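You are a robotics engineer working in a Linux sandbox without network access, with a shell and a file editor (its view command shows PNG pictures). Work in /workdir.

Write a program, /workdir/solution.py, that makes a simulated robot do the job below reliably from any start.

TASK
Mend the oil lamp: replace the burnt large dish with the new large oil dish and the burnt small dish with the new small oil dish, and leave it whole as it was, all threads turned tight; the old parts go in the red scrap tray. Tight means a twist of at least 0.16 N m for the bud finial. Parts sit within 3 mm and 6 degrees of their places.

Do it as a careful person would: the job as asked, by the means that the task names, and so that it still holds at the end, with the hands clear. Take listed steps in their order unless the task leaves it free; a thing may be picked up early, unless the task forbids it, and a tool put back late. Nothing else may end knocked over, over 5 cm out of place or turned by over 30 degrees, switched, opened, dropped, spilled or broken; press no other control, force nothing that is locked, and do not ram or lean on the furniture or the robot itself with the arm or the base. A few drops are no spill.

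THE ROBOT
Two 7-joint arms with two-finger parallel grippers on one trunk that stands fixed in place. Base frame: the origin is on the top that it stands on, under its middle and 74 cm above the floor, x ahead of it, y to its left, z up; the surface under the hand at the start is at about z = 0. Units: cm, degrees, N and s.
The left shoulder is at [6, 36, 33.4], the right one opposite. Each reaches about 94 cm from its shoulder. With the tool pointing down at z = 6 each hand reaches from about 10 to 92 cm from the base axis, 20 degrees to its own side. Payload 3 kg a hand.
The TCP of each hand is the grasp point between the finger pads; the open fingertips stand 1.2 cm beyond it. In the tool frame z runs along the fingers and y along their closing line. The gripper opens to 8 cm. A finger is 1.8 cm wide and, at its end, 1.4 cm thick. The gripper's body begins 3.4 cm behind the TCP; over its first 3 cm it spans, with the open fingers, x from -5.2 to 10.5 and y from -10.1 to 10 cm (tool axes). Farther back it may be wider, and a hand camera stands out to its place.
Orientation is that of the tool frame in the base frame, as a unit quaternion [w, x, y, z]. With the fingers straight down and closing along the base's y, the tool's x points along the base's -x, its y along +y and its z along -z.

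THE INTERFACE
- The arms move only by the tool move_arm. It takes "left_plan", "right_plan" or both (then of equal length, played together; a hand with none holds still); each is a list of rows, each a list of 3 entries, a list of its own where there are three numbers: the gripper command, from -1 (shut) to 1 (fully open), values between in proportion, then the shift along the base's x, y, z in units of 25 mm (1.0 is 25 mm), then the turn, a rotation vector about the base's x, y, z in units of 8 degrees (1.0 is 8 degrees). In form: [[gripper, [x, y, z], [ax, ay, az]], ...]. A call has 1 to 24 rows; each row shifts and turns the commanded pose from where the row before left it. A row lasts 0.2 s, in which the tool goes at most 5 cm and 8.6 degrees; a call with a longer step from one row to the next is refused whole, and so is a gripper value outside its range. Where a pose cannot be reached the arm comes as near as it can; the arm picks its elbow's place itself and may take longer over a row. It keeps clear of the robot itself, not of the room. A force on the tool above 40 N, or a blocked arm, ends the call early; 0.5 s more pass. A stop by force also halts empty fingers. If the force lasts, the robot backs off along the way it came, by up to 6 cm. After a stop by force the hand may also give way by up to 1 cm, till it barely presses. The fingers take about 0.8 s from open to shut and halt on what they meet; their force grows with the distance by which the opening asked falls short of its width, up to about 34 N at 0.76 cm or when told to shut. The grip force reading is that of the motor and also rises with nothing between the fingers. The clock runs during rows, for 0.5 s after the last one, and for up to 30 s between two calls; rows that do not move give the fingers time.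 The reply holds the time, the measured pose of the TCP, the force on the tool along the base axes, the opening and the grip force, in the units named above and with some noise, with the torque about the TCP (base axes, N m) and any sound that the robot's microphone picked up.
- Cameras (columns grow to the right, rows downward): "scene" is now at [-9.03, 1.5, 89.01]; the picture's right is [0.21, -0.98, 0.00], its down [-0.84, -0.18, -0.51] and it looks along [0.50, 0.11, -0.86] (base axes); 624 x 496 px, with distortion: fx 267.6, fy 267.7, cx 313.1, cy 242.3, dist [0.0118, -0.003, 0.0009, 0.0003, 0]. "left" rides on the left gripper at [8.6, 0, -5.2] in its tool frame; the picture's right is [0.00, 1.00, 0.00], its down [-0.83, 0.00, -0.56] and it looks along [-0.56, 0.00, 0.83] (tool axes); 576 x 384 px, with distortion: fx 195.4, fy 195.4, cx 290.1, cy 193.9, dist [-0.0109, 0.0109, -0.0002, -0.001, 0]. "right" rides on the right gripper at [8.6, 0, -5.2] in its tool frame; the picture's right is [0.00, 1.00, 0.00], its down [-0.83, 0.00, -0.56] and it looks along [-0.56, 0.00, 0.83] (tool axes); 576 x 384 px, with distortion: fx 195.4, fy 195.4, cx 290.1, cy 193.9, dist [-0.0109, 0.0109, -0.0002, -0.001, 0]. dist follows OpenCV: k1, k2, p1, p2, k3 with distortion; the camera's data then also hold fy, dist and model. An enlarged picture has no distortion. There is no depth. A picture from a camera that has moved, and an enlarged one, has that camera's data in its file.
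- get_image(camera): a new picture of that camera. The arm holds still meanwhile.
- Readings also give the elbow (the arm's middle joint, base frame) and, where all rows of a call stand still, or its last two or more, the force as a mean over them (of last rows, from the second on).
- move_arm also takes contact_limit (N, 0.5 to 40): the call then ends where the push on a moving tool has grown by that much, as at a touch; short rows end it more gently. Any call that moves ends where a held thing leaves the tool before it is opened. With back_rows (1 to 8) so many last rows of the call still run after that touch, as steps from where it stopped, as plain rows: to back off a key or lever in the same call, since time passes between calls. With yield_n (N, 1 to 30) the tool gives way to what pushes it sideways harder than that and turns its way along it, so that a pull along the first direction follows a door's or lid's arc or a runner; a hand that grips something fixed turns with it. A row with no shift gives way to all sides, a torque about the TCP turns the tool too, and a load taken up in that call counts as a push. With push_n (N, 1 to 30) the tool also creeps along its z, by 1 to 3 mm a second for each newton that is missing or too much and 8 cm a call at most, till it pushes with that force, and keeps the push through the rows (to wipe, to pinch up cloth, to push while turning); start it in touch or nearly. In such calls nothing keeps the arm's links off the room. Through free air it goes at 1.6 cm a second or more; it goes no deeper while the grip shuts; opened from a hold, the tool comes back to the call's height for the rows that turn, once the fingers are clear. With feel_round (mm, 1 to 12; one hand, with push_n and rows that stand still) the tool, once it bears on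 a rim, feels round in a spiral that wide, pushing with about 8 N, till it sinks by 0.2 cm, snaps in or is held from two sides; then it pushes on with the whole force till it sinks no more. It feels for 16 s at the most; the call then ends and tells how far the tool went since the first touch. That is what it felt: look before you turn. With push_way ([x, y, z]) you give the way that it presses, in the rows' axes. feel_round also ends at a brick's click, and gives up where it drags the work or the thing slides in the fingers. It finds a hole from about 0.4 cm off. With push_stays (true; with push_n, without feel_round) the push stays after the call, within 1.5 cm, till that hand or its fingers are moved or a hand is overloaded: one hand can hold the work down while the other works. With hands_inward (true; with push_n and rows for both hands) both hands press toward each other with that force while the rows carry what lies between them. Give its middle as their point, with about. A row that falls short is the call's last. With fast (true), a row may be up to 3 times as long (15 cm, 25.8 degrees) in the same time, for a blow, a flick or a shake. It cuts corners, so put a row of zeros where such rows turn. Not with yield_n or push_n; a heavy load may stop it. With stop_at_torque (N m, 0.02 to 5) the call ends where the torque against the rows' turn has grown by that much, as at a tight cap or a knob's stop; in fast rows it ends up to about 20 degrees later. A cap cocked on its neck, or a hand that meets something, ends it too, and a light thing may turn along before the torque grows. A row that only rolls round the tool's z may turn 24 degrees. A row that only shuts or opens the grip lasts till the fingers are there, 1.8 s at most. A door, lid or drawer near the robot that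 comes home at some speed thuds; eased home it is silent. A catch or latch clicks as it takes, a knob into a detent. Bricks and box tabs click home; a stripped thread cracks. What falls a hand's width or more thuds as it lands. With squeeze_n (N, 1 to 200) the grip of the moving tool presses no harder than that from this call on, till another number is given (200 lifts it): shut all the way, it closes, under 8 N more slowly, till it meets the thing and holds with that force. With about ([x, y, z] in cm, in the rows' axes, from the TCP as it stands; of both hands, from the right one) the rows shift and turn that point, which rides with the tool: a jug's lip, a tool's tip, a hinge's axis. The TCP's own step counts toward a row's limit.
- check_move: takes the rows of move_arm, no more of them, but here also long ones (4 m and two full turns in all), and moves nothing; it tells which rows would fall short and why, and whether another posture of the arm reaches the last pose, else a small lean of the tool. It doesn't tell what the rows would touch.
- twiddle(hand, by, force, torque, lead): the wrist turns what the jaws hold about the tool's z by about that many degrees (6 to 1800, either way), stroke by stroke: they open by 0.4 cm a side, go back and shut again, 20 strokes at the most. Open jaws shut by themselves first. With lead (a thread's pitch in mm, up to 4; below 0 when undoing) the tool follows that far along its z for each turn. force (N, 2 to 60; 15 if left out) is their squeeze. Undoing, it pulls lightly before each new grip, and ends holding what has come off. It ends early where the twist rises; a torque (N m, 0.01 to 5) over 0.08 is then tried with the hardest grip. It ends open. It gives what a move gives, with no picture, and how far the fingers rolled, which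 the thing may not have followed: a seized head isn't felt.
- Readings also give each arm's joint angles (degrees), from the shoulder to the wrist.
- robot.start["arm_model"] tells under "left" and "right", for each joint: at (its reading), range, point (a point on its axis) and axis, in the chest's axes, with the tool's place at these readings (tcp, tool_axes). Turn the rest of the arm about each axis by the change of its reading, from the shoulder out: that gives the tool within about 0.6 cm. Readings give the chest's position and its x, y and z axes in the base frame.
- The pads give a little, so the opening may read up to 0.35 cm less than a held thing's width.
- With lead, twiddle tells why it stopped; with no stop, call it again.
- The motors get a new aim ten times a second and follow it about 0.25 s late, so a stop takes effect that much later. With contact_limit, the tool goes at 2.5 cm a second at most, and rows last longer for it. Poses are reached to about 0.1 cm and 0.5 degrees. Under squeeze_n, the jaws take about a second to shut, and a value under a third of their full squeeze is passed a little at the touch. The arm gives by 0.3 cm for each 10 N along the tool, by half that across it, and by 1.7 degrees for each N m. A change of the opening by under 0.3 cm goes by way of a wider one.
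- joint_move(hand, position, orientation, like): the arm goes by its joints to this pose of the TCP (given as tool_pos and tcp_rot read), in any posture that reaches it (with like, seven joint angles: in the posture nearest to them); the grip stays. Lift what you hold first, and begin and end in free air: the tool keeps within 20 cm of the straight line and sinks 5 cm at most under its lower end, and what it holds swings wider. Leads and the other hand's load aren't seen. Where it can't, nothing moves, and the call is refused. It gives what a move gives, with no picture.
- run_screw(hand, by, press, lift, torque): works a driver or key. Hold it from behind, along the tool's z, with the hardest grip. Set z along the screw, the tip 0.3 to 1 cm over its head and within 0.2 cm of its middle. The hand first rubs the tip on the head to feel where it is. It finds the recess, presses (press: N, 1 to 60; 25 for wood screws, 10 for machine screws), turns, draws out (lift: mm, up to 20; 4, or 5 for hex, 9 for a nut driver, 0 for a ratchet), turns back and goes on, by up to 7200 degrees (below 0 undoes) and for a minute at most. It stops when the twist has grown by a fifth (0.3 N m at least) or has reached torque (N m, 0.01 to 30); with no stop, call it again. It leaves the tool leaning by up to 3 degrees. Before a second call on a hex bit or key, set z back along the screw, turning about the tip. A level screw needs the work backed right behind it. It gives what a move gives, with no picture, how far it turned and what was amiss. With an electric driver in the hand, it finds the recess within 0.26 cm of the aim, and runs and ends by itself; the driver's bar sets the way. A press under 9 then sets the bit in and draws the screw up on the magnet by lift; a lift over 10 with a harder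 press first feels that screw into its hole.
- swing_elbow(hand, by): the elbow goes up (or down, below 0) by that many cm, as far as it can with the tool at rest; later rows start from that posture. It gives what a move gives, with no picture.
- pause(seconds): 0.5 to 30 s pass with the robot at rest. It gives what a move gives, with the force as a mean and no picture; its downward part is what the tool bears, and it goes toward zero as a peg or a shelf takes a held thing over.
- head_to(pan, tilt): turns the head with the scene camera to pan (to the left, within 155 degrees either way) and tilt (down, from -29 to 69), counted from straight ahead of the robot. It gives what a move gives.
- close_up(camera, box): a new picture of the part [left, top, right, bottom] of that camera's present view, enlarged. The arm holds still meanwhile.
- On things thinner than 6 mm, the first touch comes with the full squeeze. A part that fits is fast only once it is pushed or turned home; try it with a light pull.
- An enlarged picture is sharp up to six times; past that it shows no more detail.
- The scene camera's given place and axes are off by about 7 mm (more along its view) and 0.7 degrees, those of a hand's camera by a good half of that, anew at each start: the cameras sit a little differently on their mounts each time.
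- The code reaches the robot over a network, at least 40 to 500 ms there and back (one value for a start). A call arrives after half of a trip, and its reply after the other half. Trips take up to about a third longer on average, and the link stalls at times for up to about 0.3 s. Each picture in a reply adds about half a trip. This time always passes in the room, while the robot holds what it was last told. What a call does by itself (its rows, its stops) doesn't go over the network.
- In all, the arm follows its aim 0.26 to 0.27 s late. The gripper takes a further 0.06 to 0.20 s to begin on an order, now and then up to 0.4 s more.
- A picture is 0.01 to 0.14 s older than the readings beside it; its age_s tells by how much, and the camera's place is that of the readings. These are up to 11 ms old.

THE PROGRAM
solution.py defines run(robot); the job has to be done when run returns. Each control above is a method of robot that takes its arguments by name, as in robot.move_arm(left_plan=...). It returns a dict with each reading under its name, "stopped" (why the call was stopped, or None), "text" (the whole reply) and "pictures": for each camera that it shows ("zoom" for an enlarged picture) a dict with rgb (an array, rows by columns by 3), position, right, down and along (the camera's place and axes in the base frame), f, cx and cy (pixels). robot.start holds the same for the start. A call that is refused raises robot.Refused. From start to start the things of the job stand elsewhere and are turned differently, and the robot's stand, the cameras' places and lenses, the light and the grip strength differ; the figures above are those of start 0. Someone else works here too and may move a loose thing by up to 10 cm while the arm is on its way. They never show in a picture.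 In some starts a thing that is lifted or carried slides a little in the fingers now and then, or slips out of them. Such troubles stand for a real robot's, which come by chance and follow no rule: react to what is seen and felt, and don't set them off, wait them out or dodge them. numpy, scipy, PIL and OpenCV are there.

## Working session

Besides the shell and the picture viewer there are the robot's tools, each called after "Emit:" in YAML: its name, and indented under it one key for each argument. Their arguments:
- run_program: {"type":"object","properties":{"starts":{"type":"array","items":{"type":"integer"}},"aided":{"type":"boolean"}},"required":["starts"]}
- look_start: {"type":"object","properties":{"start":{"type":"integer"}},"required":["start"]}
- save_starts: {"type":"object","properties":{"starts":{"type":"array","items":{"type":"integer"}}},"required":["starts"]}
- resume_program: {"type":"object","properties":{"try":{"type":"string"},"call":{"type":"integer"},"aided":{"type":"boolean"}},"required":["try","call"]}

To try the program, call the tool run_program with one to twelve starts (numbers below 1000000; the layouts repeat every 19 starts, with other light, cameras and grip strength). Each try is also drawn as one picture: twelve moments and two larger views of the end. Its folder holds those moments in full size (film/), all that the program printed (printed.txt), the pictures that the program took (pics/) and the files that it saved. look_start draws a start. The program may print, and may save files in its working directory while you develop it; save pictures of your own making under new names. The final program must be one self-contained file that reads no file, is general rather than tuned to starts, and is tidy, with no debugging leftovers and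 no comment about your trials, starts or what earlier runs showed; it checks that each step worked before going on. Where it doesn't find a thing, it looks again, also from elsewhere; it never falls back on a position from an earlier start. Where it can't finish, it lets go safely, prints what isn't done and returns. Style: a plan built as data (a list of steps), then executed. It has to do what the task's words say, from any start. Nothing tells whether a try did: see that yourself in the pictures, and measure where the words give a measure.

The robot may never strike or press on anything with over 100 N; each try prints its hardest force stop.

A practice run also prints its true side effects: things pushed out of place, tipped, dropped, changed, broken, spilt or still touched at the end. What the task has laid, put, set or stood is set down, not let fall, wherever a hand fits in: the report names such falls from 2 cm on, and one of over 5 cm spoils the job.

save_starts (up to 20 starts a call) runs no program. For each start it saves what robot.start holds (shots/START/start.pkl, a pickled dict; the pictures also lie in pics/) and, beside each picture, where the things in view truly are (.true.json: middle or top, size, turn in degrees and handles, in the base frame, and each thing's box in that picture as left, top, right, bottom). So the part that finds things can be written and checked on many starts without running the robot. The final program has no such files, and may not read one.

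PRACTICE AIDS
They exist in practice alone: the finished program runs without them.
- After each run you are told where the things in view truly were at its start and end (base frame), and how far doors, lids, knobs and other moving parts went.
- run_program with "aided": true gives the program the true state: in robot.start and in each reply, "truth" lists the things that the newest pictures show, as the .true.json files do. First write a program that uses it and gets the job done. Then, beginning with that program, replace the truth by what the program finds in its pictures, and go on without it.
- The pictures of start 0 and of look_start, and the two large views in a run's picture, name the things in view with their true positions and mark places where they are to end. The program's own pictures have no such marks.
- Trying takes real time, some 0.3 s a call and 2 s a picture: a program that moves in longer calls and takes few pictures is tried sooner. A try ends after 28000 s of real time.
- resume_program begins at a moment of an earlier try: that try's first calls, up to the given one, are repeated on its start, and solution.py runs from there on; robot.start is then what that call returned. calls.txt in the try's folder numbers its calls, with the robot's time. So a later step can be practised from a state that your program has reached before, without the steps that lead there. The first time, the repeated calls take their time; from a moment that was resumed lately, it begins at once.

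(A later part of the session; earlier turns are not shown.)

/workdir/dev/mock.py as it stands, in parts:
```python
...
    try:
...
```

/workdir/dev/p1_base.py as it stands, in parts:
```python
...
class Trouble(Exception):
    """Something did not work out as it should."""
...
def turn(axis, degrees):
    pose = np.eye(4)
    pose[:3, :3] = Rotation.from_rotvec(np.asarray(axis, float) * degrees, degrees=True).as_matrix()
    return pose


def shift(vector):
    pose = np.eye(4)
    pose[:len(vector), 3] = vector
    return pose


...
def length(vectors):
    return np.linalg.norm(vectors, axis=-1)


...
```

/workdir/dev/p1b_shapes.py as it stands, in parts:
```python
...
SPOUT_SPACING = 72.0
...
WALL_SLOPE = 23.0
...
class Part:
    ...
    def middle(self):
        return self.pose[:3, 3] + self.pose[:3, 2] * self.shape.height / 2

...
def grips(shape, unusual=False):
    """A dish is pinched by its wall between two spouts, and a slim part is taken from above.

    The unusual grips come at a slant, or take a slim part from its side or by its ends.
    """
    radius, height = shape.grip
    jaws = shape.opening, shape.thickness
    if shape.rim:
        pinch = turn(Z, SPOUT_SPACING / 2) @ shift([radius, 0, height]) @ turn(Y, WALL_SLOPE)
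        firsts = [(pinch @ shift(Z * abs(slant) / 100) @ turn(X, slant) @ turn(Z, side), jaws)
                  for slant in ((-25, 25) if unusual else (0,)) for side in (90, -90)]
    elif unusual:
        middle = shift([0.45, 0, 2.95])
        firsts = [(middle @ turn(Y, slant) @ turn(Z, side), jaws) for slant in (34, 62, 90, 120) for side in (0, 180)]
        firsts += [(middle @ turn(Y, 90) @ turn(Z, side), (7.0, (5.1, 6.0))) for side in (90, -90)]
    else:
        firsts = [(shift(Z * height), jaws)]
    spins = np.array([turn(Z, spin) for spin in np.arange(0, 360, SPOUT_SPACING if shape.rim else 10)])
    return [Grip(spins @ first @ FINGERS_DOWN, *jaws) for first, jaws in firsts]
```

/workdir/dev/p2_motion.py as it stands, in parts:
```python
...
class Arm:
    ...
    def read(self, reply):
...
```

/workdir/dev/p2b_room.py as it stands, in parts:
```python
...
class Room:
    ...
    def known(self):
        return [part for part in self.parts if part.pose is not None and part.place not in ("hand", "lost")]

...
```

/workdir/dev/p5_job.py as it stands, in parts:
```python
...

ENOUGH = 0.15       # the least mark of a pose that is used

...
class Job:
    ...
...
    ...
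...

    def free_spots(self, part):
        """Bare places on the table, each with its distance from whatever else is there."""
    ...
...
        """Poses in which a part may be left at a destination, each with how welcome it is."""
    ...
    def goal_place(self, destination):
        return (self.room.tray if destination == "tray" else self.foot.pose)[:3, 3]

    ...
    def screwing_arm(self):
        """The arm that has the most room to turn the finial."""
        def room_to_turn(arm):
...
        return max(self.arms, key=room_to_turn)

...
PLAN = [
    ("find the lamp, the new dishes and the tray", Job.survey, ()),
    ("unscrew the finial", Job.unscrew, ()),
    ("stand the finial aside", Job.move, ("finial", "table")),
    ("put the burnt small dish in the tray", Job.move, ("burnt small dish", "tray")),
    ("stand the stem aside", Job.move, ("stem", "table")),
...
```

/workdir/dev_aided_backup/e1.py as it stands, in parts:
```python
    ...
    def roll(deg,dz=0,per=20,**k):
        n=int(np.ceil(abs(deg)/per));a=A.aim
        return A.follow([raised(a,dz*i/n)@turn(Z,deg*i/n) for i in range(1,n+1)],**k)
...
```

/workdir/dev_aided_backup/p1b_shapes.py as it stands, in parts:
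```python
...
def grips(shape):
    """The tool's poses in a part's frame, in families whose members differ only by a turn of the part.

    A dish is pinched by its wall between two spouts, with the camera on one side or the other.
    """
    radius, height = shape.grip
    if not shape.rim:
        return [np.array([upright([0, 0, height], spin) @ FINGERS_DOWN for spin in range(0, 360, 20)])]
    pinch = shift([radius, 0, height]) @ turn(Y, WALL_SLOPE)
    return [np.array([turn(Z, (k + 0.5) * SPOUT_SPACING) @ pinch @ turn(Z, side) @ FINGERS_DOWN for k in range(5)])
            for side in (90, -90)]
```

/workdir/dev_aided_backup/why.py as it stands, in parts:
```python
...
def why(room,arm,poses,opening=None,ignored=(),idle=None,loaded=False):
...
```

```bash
        parts = max(stacks if self.foot.measured else stacks[:1],
                    key=lambda parts: min(len(self.viewpoints(arm, parts[0].middle())), 30))
        within = 2.4 if parts[0].measured else 4.0 if self.spouts is None else 11.0
        views = self.look_round(arm, np.vstack([hull for part in parts for hull in part.hulls(0.6 * within)]))
        poses, eye = [part.pose for part in parts], self.eyes[arm]
        error = camera_error(views, parts, within)
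        print('   camera', arm.name, *difference(np.eye(4), error), [round(support([view], parts, parts), 2) for view in views])  # DEV
        report(views[0], parts, parts)  # DEV
        eye.calibrated = all(support([view], parts, parts) > BORNE_OUT for view in views)
        for part, pose in zip(parts, poses):
            part.pose, part.measured = (part.pose, True) if eye.calibrated else (pose, False)
        if not eye.calibrated:
            raise Trouble(f"the views of the {parts[0].name} do not agree")
        eye.error = eye.error @ error

    def look(self, arm, part):
        """Measure a part, together with the whole lamp if it is on that. Return the view."""
        parts, scene = self.stack() if part.place == "lamp" else [part], self.room.known()
        if arm.load:
            arm.load.pose = arm.pose @ arm.hold
            scene.append(arm.load)
        eye = self.eyes[arm]
        view = eye.measure_loose(part, scene) if part.place == "loose" else eye.measure_standing(parts, scene)
        if view is None or part is not self.foot and support([view], [part], scene) < BORNE_OUT:
            part.place = part.place if part is self.foot else "lost"
            raise Trouble(f"the {part.name} is not where it should be")
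        return view

    def leads(self, part):
        """Places where a lost part may be, each with how far round it to search, the likeliest first."""
        last, known = part.middle(), self.room.known()
        for count, picture in enumerate(self.overviews(known)):
            score, pose = spot_pattern(picture, part_pattern(part), allowed=lambda points: self.on_open_table(points, 0)
                                       & (length(points - last * [1, 1, 0]) < (200 if count else 30)))
            print('   lead', round(score, 2), pose[:2, 3], 'last', last)  # DEV
            if score > 0.6:
                yield pose[:3, 3], 4.8
            if count == 0:
                yield last, 9.0
                yield from ((each.middle(), each.shape.radius + 3) for each in known
                            if each.shape.radius > 3 and length((each.middle() - last)[:2]) < 25)

    def find(self, part):
        """Search for a part that was dropped or moved, and measure how it lies."""
        searched, known = [], self.room.known()
        for point, within in self.leads(part):
            point = point * [1, 1, 0]
            sights = {arm: len(self.viewpoints(arm, point + 3 * Z)) for arm in self.arms}
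            arm = max(self.arms, key=lambda arm: sights[arm] * (1 + self.eyes[arm].calibrated))
            if sights[arm] < 4 or any(length(point - place) + within < reach + 2 for place, reach in searched):
                continue
            searched.append((point, within))
            if not self.eyes[arm].calibrated or not self.foot.measured:
                self.calibrate(arm)
            places = point + grid(span(within, 0.6), span(within, 0.6), np.arange(0.1, 13, 0.6))
            borne = [each.shape.distance(carry(inverse(each.pose), places)) < 1.2 for each in known]
            places = places[np.any(borne + [places[:, 2] < 1], 0)]
            views = self.look_round(arm, (places[:, None] + ring(part.shape.radius, 2, ROUND[::3])).reshape(-1, 3))
            guess = replace(part, place="loose", measured=True)
            locate_loose(views, guess, known, places)
            dump_find(views, guess, known, places)  # DEV
            if support(views, [guess], known + [guess]) > BORNE_OUT and all(
                    length(each.middle() - guess.middle()) > 0.3 for each in known):
                part.pose, part.place, part.measured = guess.pose, "loose", True
                return
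        raise Trouble(f"the {part.name} is nowhere to be seen")

    # ------------------------------------------------------------ choosing hand, grip and place

    @staticmethod
    def lift_for(pose):
        """How far a part is lifted from a pose, or held over it: clear of the rod, if it is on the lamp."""
        return max(5.0, ROD_TOP + 2.0 - pose[2, 3]) if pose[2, 3] > 3 else 5.0

    def work_marks(self, arm, part, pose, tools, opening, idle=None, ignored=()):
        """Marks for tool poses that take or set a part at the height of a pose."""
        ignored = [part, *ignored] + (self.stack() if pose[2, 3] > 3 else [])
        both = np.concatenate([tools, raised(tools, self.lift_for(pose))])
        return self.room.comfort(arm, both, opening, ignored, idle).reshape(2, -1).min(0)

    def ways(self, part, choices, goal):
        """For each arm and each of the grips, the best way to take a part."""
        others = [each for each in self.room.known() if each is not part and part.place == "loose"]
        for arm in self.arms:
            idle = self.resting_pose(self.room.other(arm), [part.pose[:3, 3], goal])[1]
            for grip in choices:
                tools = part.pose @ grip.poses
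                marks = self.work_marks(arm, part, part.pose, tools, grip.opening, idle, others)
                balls = placed_balls(tools, tool_balls(grip.opening))
                for each in others:
                    gaps = each.shape.distance(carry(inverse(each.pose), balls[..., :3])) - 0.75 * balls[..., 3]
                    marks = np.minimum(marks, 2 * gaps.min(1))
                best = (np.minimum(marks, 2) - np.abs(arm.chain.spin(tools) - arm.chain.spin(arm.aim)) / 1000).argmax()
                yield Way(arm, grip, grip.poses[best], marks[best], idle)

    def setting_marks(self, part, way, poses):
        return self.work_marks(way.arm, part, poses[0], poses @ way.pose, way.grip.opening, way.idle)

    def free_spots(self, part):
        """Bare places on the table, each with its distance from whatever else is there."""
        room = self.room.clearance(np.insert(self.spots + Z, 3, part.shape.radius, 1)[:, None], [part])
        room = np.min([room, length(self.spots - self.foot.pose[:3, 3]) - 13]
                      + [length(self.spots - arm.chain.shoulder * [1, 1, 0]) - 22 for arm in self.arms], 0)
        if not (room > 2).any():
            raise Trouble(f"there is no room on the table for the {part.name}")
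        return self.spots[room > 2], room[room > 2]

    def targets(self, part, destination, spot=None):
        """Poses in which a part may be left at a destination, each with how welcome it is."""
        radius, yaws, posture = part.shape.radius, ROUND, np.eye(4)
        if destination == "lamp":
            places, welcome = [self.foot.pose[:3, 3] + Z * part.seat], 0.0
            yaws = self.spouts + SPOUT_SPACING * np.arange(5) if part.shape.rim else ROUND
        elif destination == "tray":
            half_x, half_y = TRAY_HALF - radius - 1.0
            places = carry(self.room.tray, grid(np.linspace(-half_x, half_x, 3), [-half_y, half_y], [TRAY_FLOOR]))
            gaps = np.min([length(places - other.pose[:3, 3]) - radius - other.shape.radius
                           for other in self.room.known() if other is not part], 0)
            free = gaps >= min(0.2, gaps.max())
            places, welcome, yaws = places[free], np.minimum(gaps[free], 2) / 4, np.arange(0, 360, 15)
        elif spot is not None:
            places, welcome = [spot], 0.0
        else:
            places, room = self.free_spots(part)
            welcome = np.minimum(room, 11) / 4 - length(places - self.foot.pose[:3, 3]) / 30
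        if destination == "loose":
            posture = shift([-part.shape.height / 2, 0, radius - 0.05]) @ turn(Y, 90)
        poses = np.array([upright(place, yaw) @ posture for place in places for yaw in yaws])
        return poses, np.repeat(welcome, len(yaws))

    def goal_place(self, destination):
        return (self.room.tray if destination == "tray" else self.foot.pose)[:3, 3]

    def choose(self, part, destination):
        """How to move a part: the way to take it, where to leave it, and on which spot of the table.

        Where no usual grip can both take it and bring it there, it is left where one can go on.
        """
        poses, goal = self.targets(part, destination)[0], self.goal_place(destination)
        usual = list(self.ways(part, grips(part.shape), goal))
        arms = [self.screwing_arm()] if part is self.finial and destination == "lamp" else self.arms
        lasts = [(way, self.setting_marks(part, way, poses).max()) for way in usual if way.arm in arms]
        direct = [(min(way.mark, mark, 1.5) + self.eyes[way.arm].calibrated / 2, way)
                  for way, mark in lasts if min(way.mark, mark) > ENOUGH]
        if direct:
            return max(direct, key=lambda each: each[0])[1], destination, None
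        spots, room = self.free_spots(part)
        poses, onward = self.targets(part, "table")[0], np.full(len(spots), -1.0)
        for way, mark in lasts:
            marks = self.setting_marks(part, way, poses).reshape(len(spots), -1)
            onward = np.maximum(onward, np.minimum(np.min([np.roll(marks, k, 1) for k in range(4)], 0).max(1), mark))
        welcome = np.minimum(room, 8) / 16 - length(spots - part.pose[:3, 3]) / 400
        unusual, relays = list(self.ways(part, grips(part.shape, True), goal)), []
        for way in [way for way in usual if way.mark > 2 * ENOUGH] or usual + unusual:
            if way.mark > ENOUGH:
                marks = self.setting_marks(part, way, poses).reshape(len(spots), -1).max(1)
                marks = np.minimum(np.minimum(marks, onward), 1.5)
                best = np.where(marks > ENOUGH, marks + welcome, -9).argmax()
                if marks[best] > ENOUGH:
                    relays.append((min(way.mark, marks[best]) + welcome[best], way, "table", spots[best]))
        if not relays and not part.shape.rim:
            relays = [(way.mark, way, "loose", None) for way in unusual if way.mark > ENOUGH]
        if not relays:
            raise Trouble(f"no hand can bring the {part.name} to the {destination}")
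        return max(relays, key=lambda relay: relay[0])[1:]

    def choose_target(self, arm, destination, spot):
        part = arm.load
        poses, welcome = self.targets(part, destination, spot)
        if destination == "loose":
            poses = poses @ turn(Z, -bearing(arm.hold[2, :3]))
        tools = poses @ inverse(arm.hold)
        marks = self.work_marks(arm, part, poses[0], tools, arm.grasp.opening)
        if marks.max() < -0.8:
            raise Trouble(f"the {arm.name} hand cannot set the {part.name} down at the {destination}")
        if part is self.finial and destination == "lamp":
            turning = np.abs(arm.chain.spin(tools) - self.stroke(arm)[1]) / 30
        else:
            turning = np.abs(arm.chain.spin(tools) - arm.chain.spin(arm.aim)) / 400
        merit = np.minimum(marks, 2) + np.minimum(marks, 0.5) * 20 + welcome - turning
        for _ in range(6):
            best = merit.argmax()
            if self.room.route(arm, raised(tools[best], self.lift_for(poses[best]))):
                break
            merit[length(tools[:, :3, 3] - tools[best, :3, 3]) < 4] -= 5
        return poses[best]

    # ------------------------------------------------------------ taking and setting down

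    def take(self, part, way):
        """Pick a part up, unless a close look shows that it lies otherwise than was thought."""
        arm, lift, planned = way.arm, self.lift_for(part.pose), part.pose @ way.pose
        arm.opening = way.grip.opening
        self.travel_to(arm, raised(planned, lift))
        self.look(arm, part)
        tool = part.pose @ way.pose
        if length(tool[:3, 3] - planned[:3, 3]) > 0.7:
            return
        near = tool @ shift(-2.2 * Z)
        stopped = arm.follow(line(arm.aim, near, 2.0) + [near]) or arm.go(tool, 0.4, contact_limit=6)
        show(arm, 'at grip', stopped)  # DEV
        if length(tool[:3, 3] - arm.pose[:3, 3]) < 0.5:
            if not stopped:
                arm.settle(tool, 0.06)
            arm.set_jaws(0)
        if not way.grip.thickness[0] < arm.width < way.grip.thickness[1]:
            arm.shunned.append(tool)
            raise Trouble(f"the {arm.name} hand did not get hold of the {part.name}")
        arm.load, arm.hold, arm.grasp, part.place = part, inverse(arm.pose) @ part.pose, way.grip, "hand"
        away = (part.middle() - self.foot.middle()) * [1, 1, 0]
        overhang = LARGE_DISH.radius + max(part.shape.radius, 3) - length(away)
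        if overhang > 0 and part.middle()[2] < 4 and len(self.stack()) > 1:
            arm.go(shift(unit(away) * overhang + Z) @ arm.aim, 0.5, contact_limit=10)
        stopped = arm.go(raised(arm.aim, lift), 1.0)
        if stopped:
            raise Trouble(f"the {part.name} did not come up: {stopped}")
        self.eyes[arm].measure_load()

    def lower(self, arm, height, push, fine=0.7):
        """Bring the TCP down to a height, giving way sideways, until the load rests. The last part goes slowly."""
        stuck = 0
        for _ in range(12):
            before = arm.pose[2, 3]
            levels = [before]
            while levels[-1] > height:
                levels.append(levels[-1] - (0.45 if levels[-1] > height + fine + 0.45 else 0.12))
            stopped = arm.follow([raised(arm.aim, level - before) for level in levels[1:]], contact_limit=push)
            show(arm, f'lower {arm.pose[2,3]-height:.2f}', stopped)  # DEV
            stuck = stuck + 1 if arm.pose[2, 3] > before - 0.08 else 0
            if not stopped or stuck == 2 or arm.pose[2, 3] < height + fine - 0.15:
                break
            arm.rest(3)
            sideways = arm.force * [1, 1, 0]
            if length(sideways) > 0.8:
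                arm.go(shift(unit(sideways) * (0.03 + length(sideways) / 70)) @ arm.aim)

    def thread_on(self, arm, tool):
        """Bring the load's hole over the tip of the rod and a little way down it."""
        level = raised(tool, ROD_TOP - arm.load.seat)
        over = raised(level, 0.25)
        arm.follow(line(arm.aim, raised(level, 1.5)) + [over, over])
        arm.settle(over, 0.04)
        if arm.load is not self.finial:
            self.lower(arm, level[2, 3] - 0.7, 3.5, 0.3)
            if arm.pose[2, 3] > level[2, 3] - 0.4:
                raise Trouble(f"the {arm.load.name} does not go over the rod")

    def let_go(self, arm, place):
        part = arm.unload(place)
        arm.aim = arm.pose
        above, back = raised(arm.aim, self.lift_for(part.pose)), arm.aim @ shift(-2.2 * Z)
        arm.set_jaws(arm.grasp.opening)
        arm.follow(line(arm.aim, back, 0.8) + line(back, above, 2.0) + [above])

    def look_at_tray(self, arm):
        picture = self.eyes[arm].wide().sort_colours(self.robot_balls(), [replace(arm.load, pose=arm.pose @ arm.hold)])
        score, pose = spot_pattern(picture, tray_pattern(), range(0, 180, 10), self.on_open_table)
        before = match(picture, tray_pattern(), np.array([[*self.room.tray[:2, 3], bearing(self.room.tray[:3, 0])]]))
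        report_tray(picture, self.room.tray, pose, before, score)  # DEV
        if score > max(0.4, before[0] + 0.04):
            self.room.tray = pose

    def put(self, arm, destination, spot):
        part, on_lamp = arm.load, destination == "lamp"
        pose = self.choose_target(arm, destination, spot)
        if destination == "tray":
            self.travel_to(arm, raised(pose, 12) @ inverse(arm.hold))
            self.look_at_tray(arm)
            pose = self.choose_target(arm, destination, spot)
        self.travel_to(arm, raised(pose, self.lift_for(pose)) @ inverse(arm.hold))
        if on_lamp:
            self.look(arm, self.foot)
            pose[:2, 3] = self.foot.pose[:2, 3]
        self.eyes[arm].measure_load(on_lamp)
        tool = pose @ inverse(arm.hold)
        if on_lamp:
            self.thread_on(arm, tool)
        else:
            arm.go(raised(tool, 3.0))
        rise = THREAD_LENGTH if on_lamp and part is self.finial else 0.0
        self.lower(arm, tool[2, 3] + rise - 0.35, 8 if on_lamp and part.shape is STEM else 3.5)
        if arm.pose[2, 3] > tool[2, 3] + rise + (0.12 if rise else 0.4):
            arm.shunned += [] if on_lamp else [tool]
            raise Trouble(f"the {part.name} does not go all the way down")
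        if rise:
            self.roll_to(arm, self.stroke(arm)[0], True, stop_at_torque=0.12)
        self.let_go(arm, destination)
        if destination != "loose":
            place = self.foot.pose[:2, 3] if on_lamp else part.pose[:2, 3]
            part.pose = upright([*place, pose[2, 3] + rise], bearing(part.pose[:3, 0]))
        self.look(arm, part)

    def move(self, name, destination):
        part = self.parts[name]
        for _ in range(10):
            if part.place == destination:
                return
            if part.place == "lost":
                self.find(part)
            arm, stop, spot = next((arm for arm in self.arms if arm.load is part), None), destination, None
            if arm is None:
                way, stop, spot = self.choose(part, destination)
                arm = way.arm
                print(name, arm.name, stop, spot, round(way.mark, 2))  # DEV
                if not self.eyes[arm].calibrated or not self.foot.measured:
                    self.calibrate(arm)
                    continue
                self.make_way_for(arm, [part.pose[:3, 3], self.goal_place(stop) if spot is None else spot])
                self.take(part, way)
            if arm.load:
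                self.put(arm, stop, spot)
        raise Trouble(f"the {name} has not come to the {destination}")

    # ------------------------------------------------------------ the thread

    def on_finial(self, spin, rise):
        """The tool's pose on the finial, when that stands rise over its seat."""
        return upright(self.foot.pose[:3, 3] + Z * (self.finial.seat + FINIAL.grip[1] + rise), spin) @ FINGERS_DOWN

    def spin_range(self, arm, idle=None):
        """The widest range of spins, as (least, most, mark), through which the tool can turn on the finial."""
        middle = bearing(self.foot.pose[:3, 3] - arm.chain.shoulder) - arm.chain.sense * arm.chain.limits[6].mean()
        spins = middle + span(140, 5)
        marks = self.room.comfort(arm, [self.on_finial(spin, 0) for spin in spins], FINIAL.opening, self.stack(), idle)
        runs, count = ndimage.label(marks > 0)
        if not count:
            return middle, middle, -1.0
        longest = runs == np.bincount(runs)[1:].argmax() + 1
        return spins[longest][0], spins[longest][-1], marks[longest].max()

    def screwing_arm(self):
        """The arm that has the most room to turn the finial."""
        def room_to_turn(arm):
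            least, most, mark = self.spin_range(arm, self.resting_pose(self.room.other(arm), [self.foot.middle()])[1])
            return (most - least) * min(mark, 1.0) + 30 * self.eyes[arm].calibrated
        return max(self.arms, key=room_to_turn)

    def stroke(self, arm):
        """The least and the most spin of a stroke. It is a whole number of the finial's eight sides long."""
        least, most, _ = self.spin_range(arm)
        stroke = (most - least) // 45 * 45
        if stroke < 45:
            raise Trouble("there is no room to turn the finial")
        return (least + most - stroke) / 2, (least + most + stroke) / 2

    def roll_to(self, arm, spin, along_thread=False, **options):
        start, change = arm.aim, spin - arm.chain.spin(arm.aim)
        turns = np.linspace(0, change, int(abs(change) / (20 if along_thread else 23)) + 2)[1:]
        lead = THREAD_PITCH / 360 * along_thread
        return arm.follow([raised(start, lead * angle) @ turn(Z, -angle) for angle in turns], **options)

    def finial_rise(self, arm):
        """Look how far the finial stands over its seat."""
        view, scene = self.look(arm, self.foot), self.room.known()
        seated = raised(self.foot.pose, self.finial.seat)
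        self.finial.pose = search([view], self.finial, [seated], grid([0], [0], np.arange(-0.2, 1, 0.05)), 0.1)[0][1]
        fit([view], [self.finial], scene, [Freedom([self.finial], (0.02, 0.02, 0.2, 0, 0, 0))], (0.1, 0.06, 0.06))
        report(view, [self.finial], scene)  # DEV
        if support([view], [self.finial], scene) < BORNE_OUT:
            self.finial.place = "lost"
            raise Trouble("the finial does not stand on the rod")
        return self.finial.pose[2, 3] - self.finial.seat

    def reach_finial(self):
        """Bring the open hand round the finial. Return the arm, the ends of its stroke and the finial's rise."""
        arm = self.screwing_arm()
        if not self.eyes[arm].calibrated or not self.foot.measured:
            self.calibrate(arm)
        self.make_way_for(arm, [self.foot.middle()])
        arm.opening, spin = FINIAL.opening, np.clip(arm.chain.spin(arm.aim), *self.stroke(arm))
        self.travel_to(arm, self.on_finial(spin, 5.5))
        rise = self.finial_rise(arm)
        stopped = arm.go(self.on_finial(spin, 4.5)) or arm.go(self.on_finial(spin, rise), 0.5, contact_limit=6)
        if stopped:
            raise Trouble(f"the {arm.name} hand did not get round the finial: {stopped}")
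        return arm, *self.stroke(arm), rise

    def grip_finial(self, arm, spin, rise):
        """Open the hand, turn it back to a spin and shut it on the finial."""
        arm.set_jaws(FINIAL.opening)
        self.roll_to(arm, spin)
        arm.settle(self.on_finial(spin, rise), 0.1)
        arm.aim = arm.pose
        arm.set_jaws(0)
        if not FINIAL.thickness[0] < arm.width < FINIAL.thickness[1]:
            raise Trouble(f"the {arm.name} hand did not get hold of the finial")

    def unscrew(self):
        """Undo the finial stroke by stroke, until a light pull lifts it off."""
        if self.finial.place != "lamp":
            return
        arm, least, most, first = self.reach_finial()
        lead = THREAD_PITCH * (most - least) / 360
        for rise in np.arange(first, THREAD_LENGTH + 0.4, lead):
            self.grip_finial(arm, least, min(rise, THREAD_LENGTH))
            stopped = self.roll_to(arm, most, True)
            show(arm, f'undo {rise:.2f}', stopped)  # DEV
            if stopped:
                raise Trouble(f"the finial does not turn: {stopped}")
            if rise + lead > THREAD_LENGTH - 0.1:
                before = arm.aim
                self.finial.pose[2, 3] = self.finial.seat + THREAD_LENGTH
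                hold = inverse(arm.pose) @ self.finial.pose
                if not arm.go(raised(before, 0.6), 0.1, contact_limit=3.5):
                    arm.load, arm.hold, arm.grasp, self.finial.place = self.finial, hold, grips(FINIAL)[0], "hand"
                    arm.go(raised(arm.aim, 4), 1.0)
                    self.eyes[arm].measure_load()
                    return
                arm.go(before)
        raise Trouble("the finial does not come off")

    def tighten(self):
        """Turn the finial down until it seats, then to the torque; check that it is both down and tight."""
        self.move("finial", "lamp")
        arm, least, most, first = self.reach_finial()
        for rise in np.arange(first, -0.3, -THREAD_PITCH * (most - least) / 360):
            self.grip_finial(arm, most, max(rise, 0))
            stopped = self.roll_to(arm, least, True, stop_at_torque=0.12)
            show(arm, f'do {rise:.2f}', stopped)  # DEV
            if stopped and rise < 0.25:
                break
        reply = arm.read(self.robot.twiddle(hand=arm.name, by=180, force=30, torque=TIGHT, lead=10 * THREAD_PITCH))
        print(reply['text'][reply['text'].index('head pan'):])  # DEV
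        arm.aim = arm.pose
        arm.set_jaws(FINIAL.opening)
        arm.go(raised(arm.aim, 5.5), 1.5)
        rise = self.finial_rise(arm)
        if rise > max(0.3, first - 0.1):
            self.unscrew()
        if rise > 0.2 or "torque asked" not in (reply["stopped"] or ""):
            raise Trouble("the finial is not yet down and tight")

    # ------------------------------------------------------------ the end, and mishaps

    def inspect(self):
        """See from the head that the old dishes are still in the tray, and leave the hands clear."""
        picture = next(self.overviews())
        for part in self.room.parts:
            if part.colour == "dark":
                print('   inspect', part.name, picture.colour_at("red", carry(part.pose, ring(2.0, 1.0, ROUND))).mean())  # DEV
                if picture.colour_at("red", carry(part.pose, ring(2.0, 1.0, ROUND))).mean() > 0.3:
                    part.place = "lost"
                self.move(part.name, "tray")
        self.withdraw()

    def back_off(self):
        """Open empty hands and lift low ones."""
        for arm in self.arms:
            arm.aim = arm.pose
            if arm.load is None and arm.opening == 0:
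                arm.set_jaws(arm.width + 1.0)
            if arm.aim[2, 3] < 18:
                near_lamp = length(arm.aim[:2, 3] - self.foot.pose[:2, 3]) < 8
                arm.go(raised(arm.aim, 19 - arm.aim[2, 3] if near_lamp else 5), 0.5, contact_limit=15)

    def set_aside(self):
        """Set down by touch whatever a hand holds, to be looked at and taken anew."""
        for arm in self.arms:
            if arm.load:
                pose = self.choose_target(arm, "table", None)
                self.travel_to(arm, raised(pose, 6) @ inverse(arm.hold))
                self.lower(arm, 1.0, 3.5)
                self.let_go(arm, "lost")
                self.eyes[arm].calibrated = False

    def perform(self, action, arguments):
        """Try a step until it has worked; after each mishap back off, and after every second one begin afresh."""
        for attempt in range(ATTEMPTS):
            try:
                if attempt:
                    self.back_off()
                if attempt and attempt % 2 == 0:
                    self.set_aside()
                action(self, *arguments)
                return True
            except (Trouble, self.robot.Refused) as trouble:
                print("Trouble:", trouble)
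        return False

    def give_up(self):
        self.back_off()
        self.set_aside()
        self.withdraw()


ATTEMPTS = 8
PLAN = [
    ("find the lamp, the new dishes and the tray", Job.survey, ()),
    ("unscrew the finial", Job.unscrew, ()),
    ("stand the finial aside", Job.move, ("finial", "table")),
    ("put the burnt small dish in the tray", Job.move, ("burnt small dish", "tray")),
    ("stand the stem aside", Job.move, ("stem", "table")),
    ("put the burnt large dish in the tray", Job.move, ("burnt large dish", "tray")),
    ("fit the new large dish", Job.move, ("new large dish", "lamp")),
    ("fit the stem", Job.move, ("stem", "lamp")),
    ("fit the new small dish", Job.move, ("new small dish", "lamp")),
    ("screw the finial on tight", Job.tighten, ()),
    ("check the tray and draw the hands back", Job.inspect, ()),
]


def run(robot):
    job = Job(robot)
    for number, (title, action, arguments) in enumerate(PLAN):
        print('==', title, job.arms[0].clock, job.arms[1].clock)  # DEV
        if not job.perform(action, arguments):
            job.perform(Job.give_up, ())
            print("Not done:", "; ".join(step[0] for step in PLAN[number:]))
            return
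    print("The lamp is mended.")
E
sed -i 's/^THREAD_PITCH = 0.1/THREAD_PITCH, THREAD_LENGTH = 0.1, 0.62\nTIGHT = 0.28        # N m, with a margin over what is asked/' dev/p1b_shapes.py
cat > dev/x_dev.py <<'E'
import pickle
np.set_printoptions(suppress=True,precision=2,linewidth=200)
NAMES={'foot':'oil lamp foot','stem':'lamp stem','finial':'bud finial','new large dish':'large oil dish','new small dish':'small oil dish','burnt large dish':'burnt large dish','burnt small dish':'burnt small dish'}
COUNT=[0]
def truth(r): return {t['name']:t for t in r.get('truth') or []}
def hub(t):
    k=.33 if 'large' in t['name'] else .22 if 'small' in t['name'] else 0
    c=np.array(t['centre'])-ring(k,0,t['yaw']-90);c[2]=t['foot_top_z'][0];return upright(c,t['yaw']-90)
def show(A,tag='',st=None): print('  ',tag,'F',A.force.round(1),'w',A.width,(st or '')[28:60])
def dump(eye,reply,name,view):
    COUNT[0]+=1;view.number=COUNT[0];view.truth=truth(reply)
    pickle.dump(dict(hand=eye.arm.name,tool=view.tool,width=view.opening,error=eye.error,truth=view.truth,pic=reply['pictures'][name],parts=[]),open(f'v{COUNT[0]:03d}.pkl','wb'))
def versus(view,p):
    t=view.truth.get(NAMES[p.name])
    if not t: return f'at {p.pose[:3,3]} lean {lean(p.pose):.1f} yaw {bearing(p.pose[:3,0])%72:.0f}'
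    c=np.array([*hub(t)[:2,3],t['centre'][2]])
    return f"err {p.middle()-c} lean {lean(p.pose):.1f}/{t['tilt']}"+' BIG'*int(length(p.middle()-c)>.17)
def report(view,parts,scene):
    p=parts[-1]
    pickle.dump([(q.name,q.place,q.pose) for q in parts],open(f'f{view.number:03d}.pkl','wb'))
    print(f'   v{view.number} {p.name} {p.place} sup {support([view],parts,scene):.2f} {support([view],[p],scene):.2f}',versus(view,p))
def report_tray(view,old,new,before,score):
    t=view.truth.get('red scrap tray');c=t['centre'][:2] if t else old[:2,3];y=t['yaw'] if t else bearing(old[:3,0])
    print('   tray',before,old[:2,3]-c,round(wrap(bearing(old[:3,0])-y,180)),'->',round(score,2),new[:2,3]-c,round(wrap(bearing(new[:3,0])-y,180)))
def dump_find(views,guess,known,places):
    pickle.dump(dict(views=[v.number for v in views],guess=(guess.name,guess.pose),known=[(q.name,q.place,q.pose) for q in known],places=places),open(f'find{views[0].number:03d}.pkl','wb'))
    print(f'   FIND v{views[0].number} {guess.name} n {len(places)} sup {support(views,[guess],known+[guess]):.2f}',guess.middle(),versus(max(views,key=lambda v:NAMES[guess.name] in v.truth),guess))
E
cat > dev/x_tail.py <<'E'

_run=run
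def run(robot):
    import contextlib,traceback
    with open('log.txt','w',buffering=1) as f, contextlib.redirect_stdout(f):
        try: _run(robot)
        except Exception: traceback.print_exc(file=f)
    L=open('log.txt').read().strip().split('\n')
    print(sum(l.startswith('Trouble') for l in L),'troubles /',L[-1][:90])
E
cat > build.sh <<'E'
#!/bin/bash
cd /workdir/dev
cat p1_base.py p1b_shapes.py p2_motion.py p2b_room.py p3_coarse.py p3b_edges.py p4_eye.py p5_job.py > core.py
if [ "$1" = final ]; then grep -v '# DEV' core.py > ../solution.py; else cat core.py x_dev.py $1 x_tail.py > ../solution.py; fi
E
cat > dev/mock.py <<'E'
import sys,pickle,json,time,io,contextlib,traceback
sys.path.insert(0,'.')
import solution as S
from solution import *
class Mock:
    Refused=KeyboardInterrupt
    def __init__(s,i):
        s.start=pickle.load(open(f'shots/{i}/start.pkl','rb'));s.mock={}
        for c in ('scene','left','right'):
            for t in json.load(open(f'shots/{i}/pics/000_{c}.true.json'))['things']: s.mock[t['name']]=t
        if 'lamp stem' not in s.mock:
            f=s.mock['oil lamp foot'];s.mock['lamp stem']=dict(name='lamp stem',centre=[*f['centre'][:2],7.5],yaw=0,foot_top_z=[4.7,10.3])
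        s.t=0
    def get_image(s,camera): return {'pictures':{camera:s.start['pictures'][camera]}}
def setup(i,jitter=0):
    R=Mock(i);J=Job(R);R.low=9;rng=np.random.default_rng(jitter)
    def follow(arm,poses,**o):
        for a,b in zip([arm.aim]+poses,poses):
            d,w=difference(a,b);assert length(d)<=5 and length(w)<24
        if len(poses)>3 and 'contact_limit' not in o: R.low=min(R.low,arm.chain.solve(np.array(poses))[1].min())
        R.t+=.2*len(poses)+.7*np.ceil(len(poses)/24);arm.aim=arm.pose=poses[-1];arm.angles=arm.chain.solve(arm.pose[None])[2][0]
        arm.width=arm.opening or (5.6 if arm.width==7 else np.mean(R.cur.shape.thickness) if arm.load is None else arm.width)
    def face(arm,way): arm.angles=arm.chain.solve(arm.aim[None],way)[2][0]
    S.Arm.face=face;S.Arm.follow=follow;S.show=S.dump=S.report=lambda *a:None
    S.Job.lower=lambda s,arm,h,push,fine=0:arm.go(raised(arm.aim,h+(.1 if fine else .35)-arm.aim[2,3]),.3)
    S.Job.tighten=lambda s:s.move('finial','lamp')
    def true(parts):
        for p in parts:
            if not p.measured: p.pose=hub(R.mock[NAMES[p.name]])
            p.measured=True
    S.Job.look=lambda s,arm,p:true([p])
    S.Eye.close=lambda *a:None;S.Eye.measure_load=lambda *a:None;S.Job.look_at_tray=lambda *a:None;S.Job.finial_rise=lambda *a:0
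    S.camera_error=lambda v,p,w:true(p) or np.eye(4);S.support=lambda *a:1
    b0=J.robot_balls();J.robot_balls=lambda:b0
    S.spot_pattern=(lambda p,pat,y=(0,),a=None:(1,hub(R.mock['large oil dish'])) if abs(pat[0][0][0,0]-LARGE_DISH.rim+.9)<.01 and pat[0][1]=='brass' else spot_pattern(p,pat,y,a)) if i%19==0 else spot_pattern
    return R,J
def step(R,J,title,act,args):
    R.cur=J.parts[args[0] if args else 'finial'];buf=io.StringIO();fail=''
    try:
        with contextlib.redirect_stdout(buf): getattr(J,act.__name__)(*args)
    except Trouble as e: fail=f' FAIL {title}: {e}'
    L=[];[L.append(l) for l in buf.getvalue().split('\n') if l and l[0]!=' ' and l.rsplit(' ',1)[0] not in [x.rsplit(' ',1)[0] for x in L]]
    return ','.join(l.replace(R.cur.name+' ','').replace(' None','').replace('right','R').replace('left','L').replace(' lamp','').replace(' tray','').replace(' table','') for l in L),fail
def run_one(i):
    R,J=setup(i);out=f'{i}:'
    for st in PLAN[:-1]:
        o,fail=step(R,J,*st);out+='|'+o+fail
        if fail: break
    print(out,f'T={R.t:.0f} ease {R.low:.0f}',flush=True)
if __name__=='__main__':
    for i in (map(int,sys.argv[1:]) if sys.argv[1:] else range(19)): run_one(i)
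E
./build.sh; cat mk.sh; time ./mk.sh 2>&1 | tail -30 | cut -c1-200
```

```text
#!/bin/bash
cd /workdir; export OMP_NUM_THREADS=1 OPENBLAS_NUM_THREADS=1
python3 dev/mock.py 0 1 2 3 4 5 6 7 8 9 > /tmp/a.txt 2>&1 & python3 dev/mock.py 10 11 12 13 14 15 16 17 18 > /tmp/b.txt 2>&1; wait; cat /tmp/a.txt /tmp/b.txt | cut -c1-400
0:||||R 2.33|R 0.56|R 2.33|L 0.95|R 2.1|L 0.95|R 1.85 T=309 ease 1
1:||||R 3.0|L 3.0|R 3.0|L 1.6|L 1.94|R 0.25|L 1.87 T=297 ease 5
2:||||R 3.0|L 3.0|R 3.0|L 0.81,R 0.53|L 1.15|L 1.86|L 1.87 T=298 ease 3
3:||||R 2.65|L 3.0|R 2.98|L 1.86,R 1.86|L 2.31|L 1.86|L 3.0 T=304 ease 5
4:||||R 3.0|L 2.53|R 2.67|L 1.71|L 1.93|R 1.86|L 2.64 T=303 ease 8
5:||||R 1.0|L 2.4|R 0.97| FAIL fit the new large dish: no hand can bring the new large dish to the lamp T=200 ease 5
6:||||R 1.98|L 2.18|R 2.49|R 1.17,L 1.73|L 1.98|L 1.86|L 2.03 T=297 ease 9
7:||||L 1.57|L 2.37|L 0.88|L 1.63|L 0.89|R 1.86|L 2.06 T=304 ease 5
8:||||R 1.8|L 2.09|R 2.37|L 1.86|L 1.98|L 1.86|L 2.58 T=292 ease 4
9:||||L 3.0|L 2.71|L 0.69|L 1.86|L 1.93|L 1.86|L 2.5 T=272 ease 4
10:||||L 2.91|L 2.0|L 0.81|L 1.86|L 2.1|R 1.86|L 2.64 T=315 ease 4
11:||||R 2.03|L 3.0|R 2.77|L 1.86|L 2.29|L 1.86|L 2.13 T=300 ease 6
12:||||L 3.0|L 2.05|L 3.0|L 1.58|L 2.02|L 1.74|L 2.13 T=266 ease 4
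13:||||R 2.54|L 3.0|R 2.53|R 0.59,L 1.36|L 2.3|R 1.86,L 1.51|L 2.24 T=319 ease 3
14:||||R 2.11|L 1.43|R 2.09|L 1.86|L 3.0|L 1.86|L 2.01 T=297 ease 8
15:||||L [27.  9.  0.] 2.54,R 1.86|L 1.89|R 0.56|L 1.86|L 2.1|L 1.86|L 2.2 T=335 ease 3
16:||||L [39.  9.  0.] 1.75,R 1.86|L 0.28|L [36. 18.  0.] 1.06,R 1.86|L 1.86,L [33. 21.  0.] 1.95|L 1.98|L 1.86|L 2.19 T=432 ease 0
17:||||R 2.11|L 2.01|R 0.68|L 1.36|L 1.58|L 1.86|L 2.01 T=299 ease 2
18:||||R 0.49|L 2.03|R 1.05|L 1.86|L 2.1|L 1.86|L 2.01 T=308 ease 3
real	1m42.703s
user	2m50.933s
sys	0m18.532s
```

```bash
cd /workdir; cat dev/why.py; cat > dev/t5.py <<'E'
from mock import *
from why import why
R,J=setup(5)
for st in PLAN[:7]: print(step(R,J,*st))
p=J.parts['new large dish'];print(p.pose[:3,3],J.foot.pose[:3,3],[(q.name,q.pose[:2,3]) for q in J.room.known()])
for un in (0,1):
  for w in J.ways(p,grips(p.shape,un),J.foot.middle()): print(w.arm.name,round(w.mark,2),round(J.setting_marks(p,w,J.targets(p,'lamp')[0]).max(),2),why(J.room,w.arm,[p.pose@w.pose],1.3,[p],w.idle))
print(J.free_spots(p)[0][:,:2].T)
E
python3 dev/t5.py
```

```text
import numpy as np
from solution import *
def why(room,arm,poses,opening=None,ignored=(),idle=None,loaded=False):
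    poses=np.asarray(poses)
    links,ease,_=arm.chain.solve(poses)
    balls=tool_balls(arm.width if opening is None else opening)
    if loaded: balls=np.vstack([balls,load_balls(arm.load.shape,arm.hold)])
    balls=np.concatenate([placed_balls(poses,balls),links[:,7:]],1)
    idle=room.other(arm).balls() if idle is None else idle
    T={'ease':ease/6,'idle':np.minimum(gap_between(balls[:,:-8],idle)-2,gap_between(balls[:,-8:],idle)+3)}
    def sub(**k):
        r=Room(k.get('arms',[]),k.get('parts',[]));r.walls=k.get('walls',[]);r.leaflet=k.get('leaflet');r.tray=k.get('tray');return r.clearance(balls,ignored)
    T['mast']=sub()-1e-6
    T['bases']=sub(arms=room.arms);T['walls']=sub(walls=room.walls);T['leaflet']=sub(leaflet=room.leaflet);T['tray']=sub(tray=room.tray)
    for p in room.parts: T[p.name]=sub(parts=[p])
    names=list(T);M=np.array([T[n] for n in names])
    return [(names[k],round(float(M[k,j]),1)) for j,k in enumerate(M.argmin(0))]
('', '')
('', '')
('', '')
('R 1.0', '')
('L 2.4', '')
('R 0.97', '')
('', ' FAIL fit the new large dish: no hand can bring the new large dish to the lamp')
[ 30.62 -33.49   0.  ] [ 20.6 -15.4   0. ] [('foot', array([ 20.6, -15.4])), ('burnt large dish', array([ 18.19, -55.25])), ('stem', array([57., 18.])), ('burnt small dish', array([ 30.87, -55.89])), ('finial', array([51.,  6.])), ('new large dish', array([ 30.62, -33.49])), ('new small dish', array([13.17,  2.09]))]
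left -1.43 -1.86 [('ease', -1.4)]
left -1.43 2.67 [('ease', -1.4)]
right -1.26 1.55 [('foot', -0.6)]
right -1.26 0.96 [('foot', -0.6)]
left -1.26 1.01 [('foot', -1.3)]
left -3.15 2.9 [('leaflet', -3.1)]
left 0.05 -0.29 [('foot', 0.1)]
left 0.05 2.57 [('foot', 0.1)]
right -0.19 2.51 [('tray', -0.2)]
right -4.11 -2.57 [('ease', -4.1)]
right 0.05 2.52 [('foot', 0.1)]
right 0.05 2.52 [('foot', 0.1)]
[[21. 24. 24. 24. 27. 27. 27. 27. 27. 27. 27. 30. 30. 30. 30. 30. 30. 30. 30. 30. 30. 30. 30. 30. 30. 33. 33. 33. 33. 33. 33. 33. 33. 33. 33. 33. 33. 33. 33. 36. 36. 36. 36. 36. 36. 36. 36. 36. 36.
  36. 36. 36. 39. 39. 39. 39. 39. 39. 39. 39. 39. 39. 39. 39. 39. 42. 42. 42. 42. 42. 42. 42. 42. 42. 42. 45. 45. 45. 45. 45. 45. 45. 45. 45. 48. 48. 48. 48. 48. 51. 51. 51. 51. 54. 54. 54. 54. 57.
  57. 57. 57.]
 [15. 12. 15. 18.  6.  9. 12. 15. 18. 21. 24.  0.  3.  6.  9. 12. 15. 18. 21. 24. 27. 30. 33. 36. 39.  0.  3.  6.  9. 12. 15. 18. 21. 24. 27. 30. 33. 36. 39.  3.  6.  9. 12. 15. 18. 21. 24. 27. 30.
  33. 36. 39.  3.  6.  9. 12. 15. 18. 21. 24. 27. 30. 33. 36. 39. 12. 15. 18. 21. 24. 27. 30. 33. 36. 39. 15. 18. 21. 24. 27. 30. 33. 36. 39. 27. 30. 33. 36. 39. 30. 33. 36. 39. 30. 33. 36. 39. 30.
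  33. 36. 39.]]
```

```bash
cd /workdir; python3 - <<'E'
s=open('dev/p1b_shapes.py').read()
a=s.index('        pinch = turn(Z, SPOUT');b=s.index('    elif unusual')
s=s[:a]+'''        pinch = shift([radius, 0, height]) @ turn(Y, WALL_SLOPE)
        firsts = [(turn(Z, SPOUT_SPACING / 2 + aside) @ pinch @ shift(Z * abs(slant) / 100) @ turn(X, slant)
                   @ turn(Z, side), jaws)
                  for aside in (0, -12, 12) for slant in ((-25, 25) if unusual else (0,)) for side in (90, -90)]
'''+s[b:]
open('dev/p1b_shapes.py','w').write(s)
s=open('dev/p5_job.py').read()
a=s.index('    def choose(self');b=s.index('    def choose_target')
s=s[:a]+'''    def relays(self, part, firsts, lasts):
        """For each first way, the best spot from which one of the last ways can go on: (mark, way, place, spot)."""
        spots, room = self.free_spots(part)
        poses, onward = self.targets(part, "table")[0], np.full(len(spots), -9.0)
        for way, mark in lasts:
            if mark > min(onward.max(), 1):
                marks = self.setting_marks(part, way, poses).reshape(len(spots), -1)
                any_yaw = np.min([np.roll(marks, k, 1) for k in range(3)], 0).max(1)
                onward = np.maximum(onward, np.minimum(any_yaw, mark))
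        welcome = np.minimum(room, 8) / 16 - length(spots - part.pose[:3, 3]) / 400
        for way in sorted(firsts, key=lambda way: -way.mark)[:10]:
            marks = np.minimum(self.setting_marks(part, way, poses).reshape(len(spots), -1).max(1), onward)
            best = (np.minimum(marks, 1.5) + welcome).argmax()
            yield min(way.mark, marks[best]), way, "table", spots[best]

    def choose(self, part, destination):
        """How to move a part: the way to take it, where to leave it, and on which spot of the table.

        Where no usual grip can both take it and bring it there, it is left where one can go on.
        """
        poses, goal = self.targets(part, destination)[0], self.goal_place(destination)
        usual = list(self.ways(part, grips(part.shape), goal))
        arms = [self.screwing_arm()] if part is self.finial and destination == "lamp" else self.arms
        lasts = [(way, self.setting_marks(part, way, poses).max()) for way in usual if way.arm in arms]
        choices = [(min(way.mark, mark), way, destination, None) for way, mark in lasts]
        if max(choice[0] for choice in choices) < ENOUGH:
            choices += self.relays(part, [way for way in usual if way.mark > BARELY], lasts)
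        if max(choice[0] for choice in choices) < ENOUGH:
            unusual = [way for way in self.ways(part, grips(part.shape, True), goal) if way.mark > BARELY]
            choices += self.relays(part, unusual, lasts)
            if not part.shape.rim:
                choices += [(min(way.mark, 0.1 + way.mark / 50), way, "loose", None) for way in unusual]
        mark, *best = max(choices, key=lambda choice: min(choice[0], 1.5)
                          + 0.5 * (choice[0] > ENOUGH and self.eyes[choice[1].arm].calibrated))
        if mark < BARELY:
            raise Trouble(f"no hand can bring the {part.name} to the {destination}")
        return best

'''+s[b:]
s=s.replace('ENOUGH = 0.15       # the least mark of a pose that is used','ENOUGH, BARELY = 0.25, -0.8     # marks of poses: good enough, and usable where nothing else is').replace('marks.max() < -0.8','marks.max() < BARELY')
s=s.replace("if mark > min(onward.max(), 1):","if mark > BARELY:")
open('dev/p5_job.py','w').write(s)
E
./build.sh; time ./mk.sh 2>&1 | tail -30 | cut -c1-200
```

```text
0:||||R 2.8|R 0.56|R 2.81|L 1.2|R 2.1|R 1.64,L 1.12|R 1.85 T=323 ease 4
1:||||R 3.0|L 3.0|R 3.0|L 1.6|L 1.94|R 1.46|L 1.87 T=297 ease 5
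2:||||R 3.0|L 3.0|R 3.0|L 1.7|L 1.15|L 1.86|L 1.87 T=291 ease 7
3:||||R 2.65|L 3.0|R 2.98|L 1.86|L 2.31|L 1.86|L 3.0 T=289 ease 5
4:||||R 3.0|L 2.53|R 2.95|L 1.71|L 1.93|R 1.86|L 2.64 T=303 ease 8
5:||||R 1.17|L 2.4|R 1.74|L [33.  9.  0.] 1.95,L 1.81|L 1.98|L 1.86|L 2.01 T=301 ease 5
6:||||R 1.98|L 2.18|R 2.06|L 1.86|L 1.98|L 1.86|L 2.03 T=291 ease 9
7:||||L 2.56|L 2.37|L 1.82|L 1.63|L 1.59|R 1.86|L 2.06 T=299 ease 5
8:||||R 1.8|L 2.09|R 0.89|L 1.86|L 1.98|L 1.86|L 2.58 T=292 ease 4
9:||||L 3.0|L 2.71|L 1.83|L 1.31|L 1.93|L 1.86|L 2.5 T=279 ease 4
10:||||L 2.91|L 2.0|L 3.0|L 1.86|L 2.1|R 1.86|L 2.64 T=310 ease 4
11:||||R 2.03|L 3.0|R 3.0|L 1.86|L 2.29|L 1.86|L 2.13 T=291 ease 6
12:||||L 3.0|L 2.05|L 3.0|L 1.58|L 2.02|L 1.74|L 2.13 T=268 ease 4
13:||||R 2.54|L 3.0|R 3.0|L 1.53,R 1.67|L 2.79|L 1.71|L 2.24 T=303 ease 5
14:||||R 2.11|L 1.43|R 1.72|L 1.86|L 3.0|L 1.86|L 2.01 T=297 ease 8
15:||||L [30.  9.  0.] 2.54,R 1.86|L 1.89|R 0.62|L 1.86|L 2.1|L 1.86|L 2.2 T=326 ease 3
16:||||L [39.  6.  0.] 1.77,R 1.86|L 0.28|L [36. 18.  0.] 2.05,R 1.86|L 1.86,R [36. 18.  0.] 1.21|L 1.98|L 1.86|L 2.19 T=437 ease 2
17:||||R 2.2|L 2.01|R 1.66|L 1.86|L 1.58|L 1.86|L 2.01 T=299 ease 2
18:||||R 0.7|L 2.03|R 1.05|L 1.86|L 2.1|L 1.86|L 2.01 T=309 ease 4
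real	2m9.693s
user	3m40.862s
sys	0m21.777s
```

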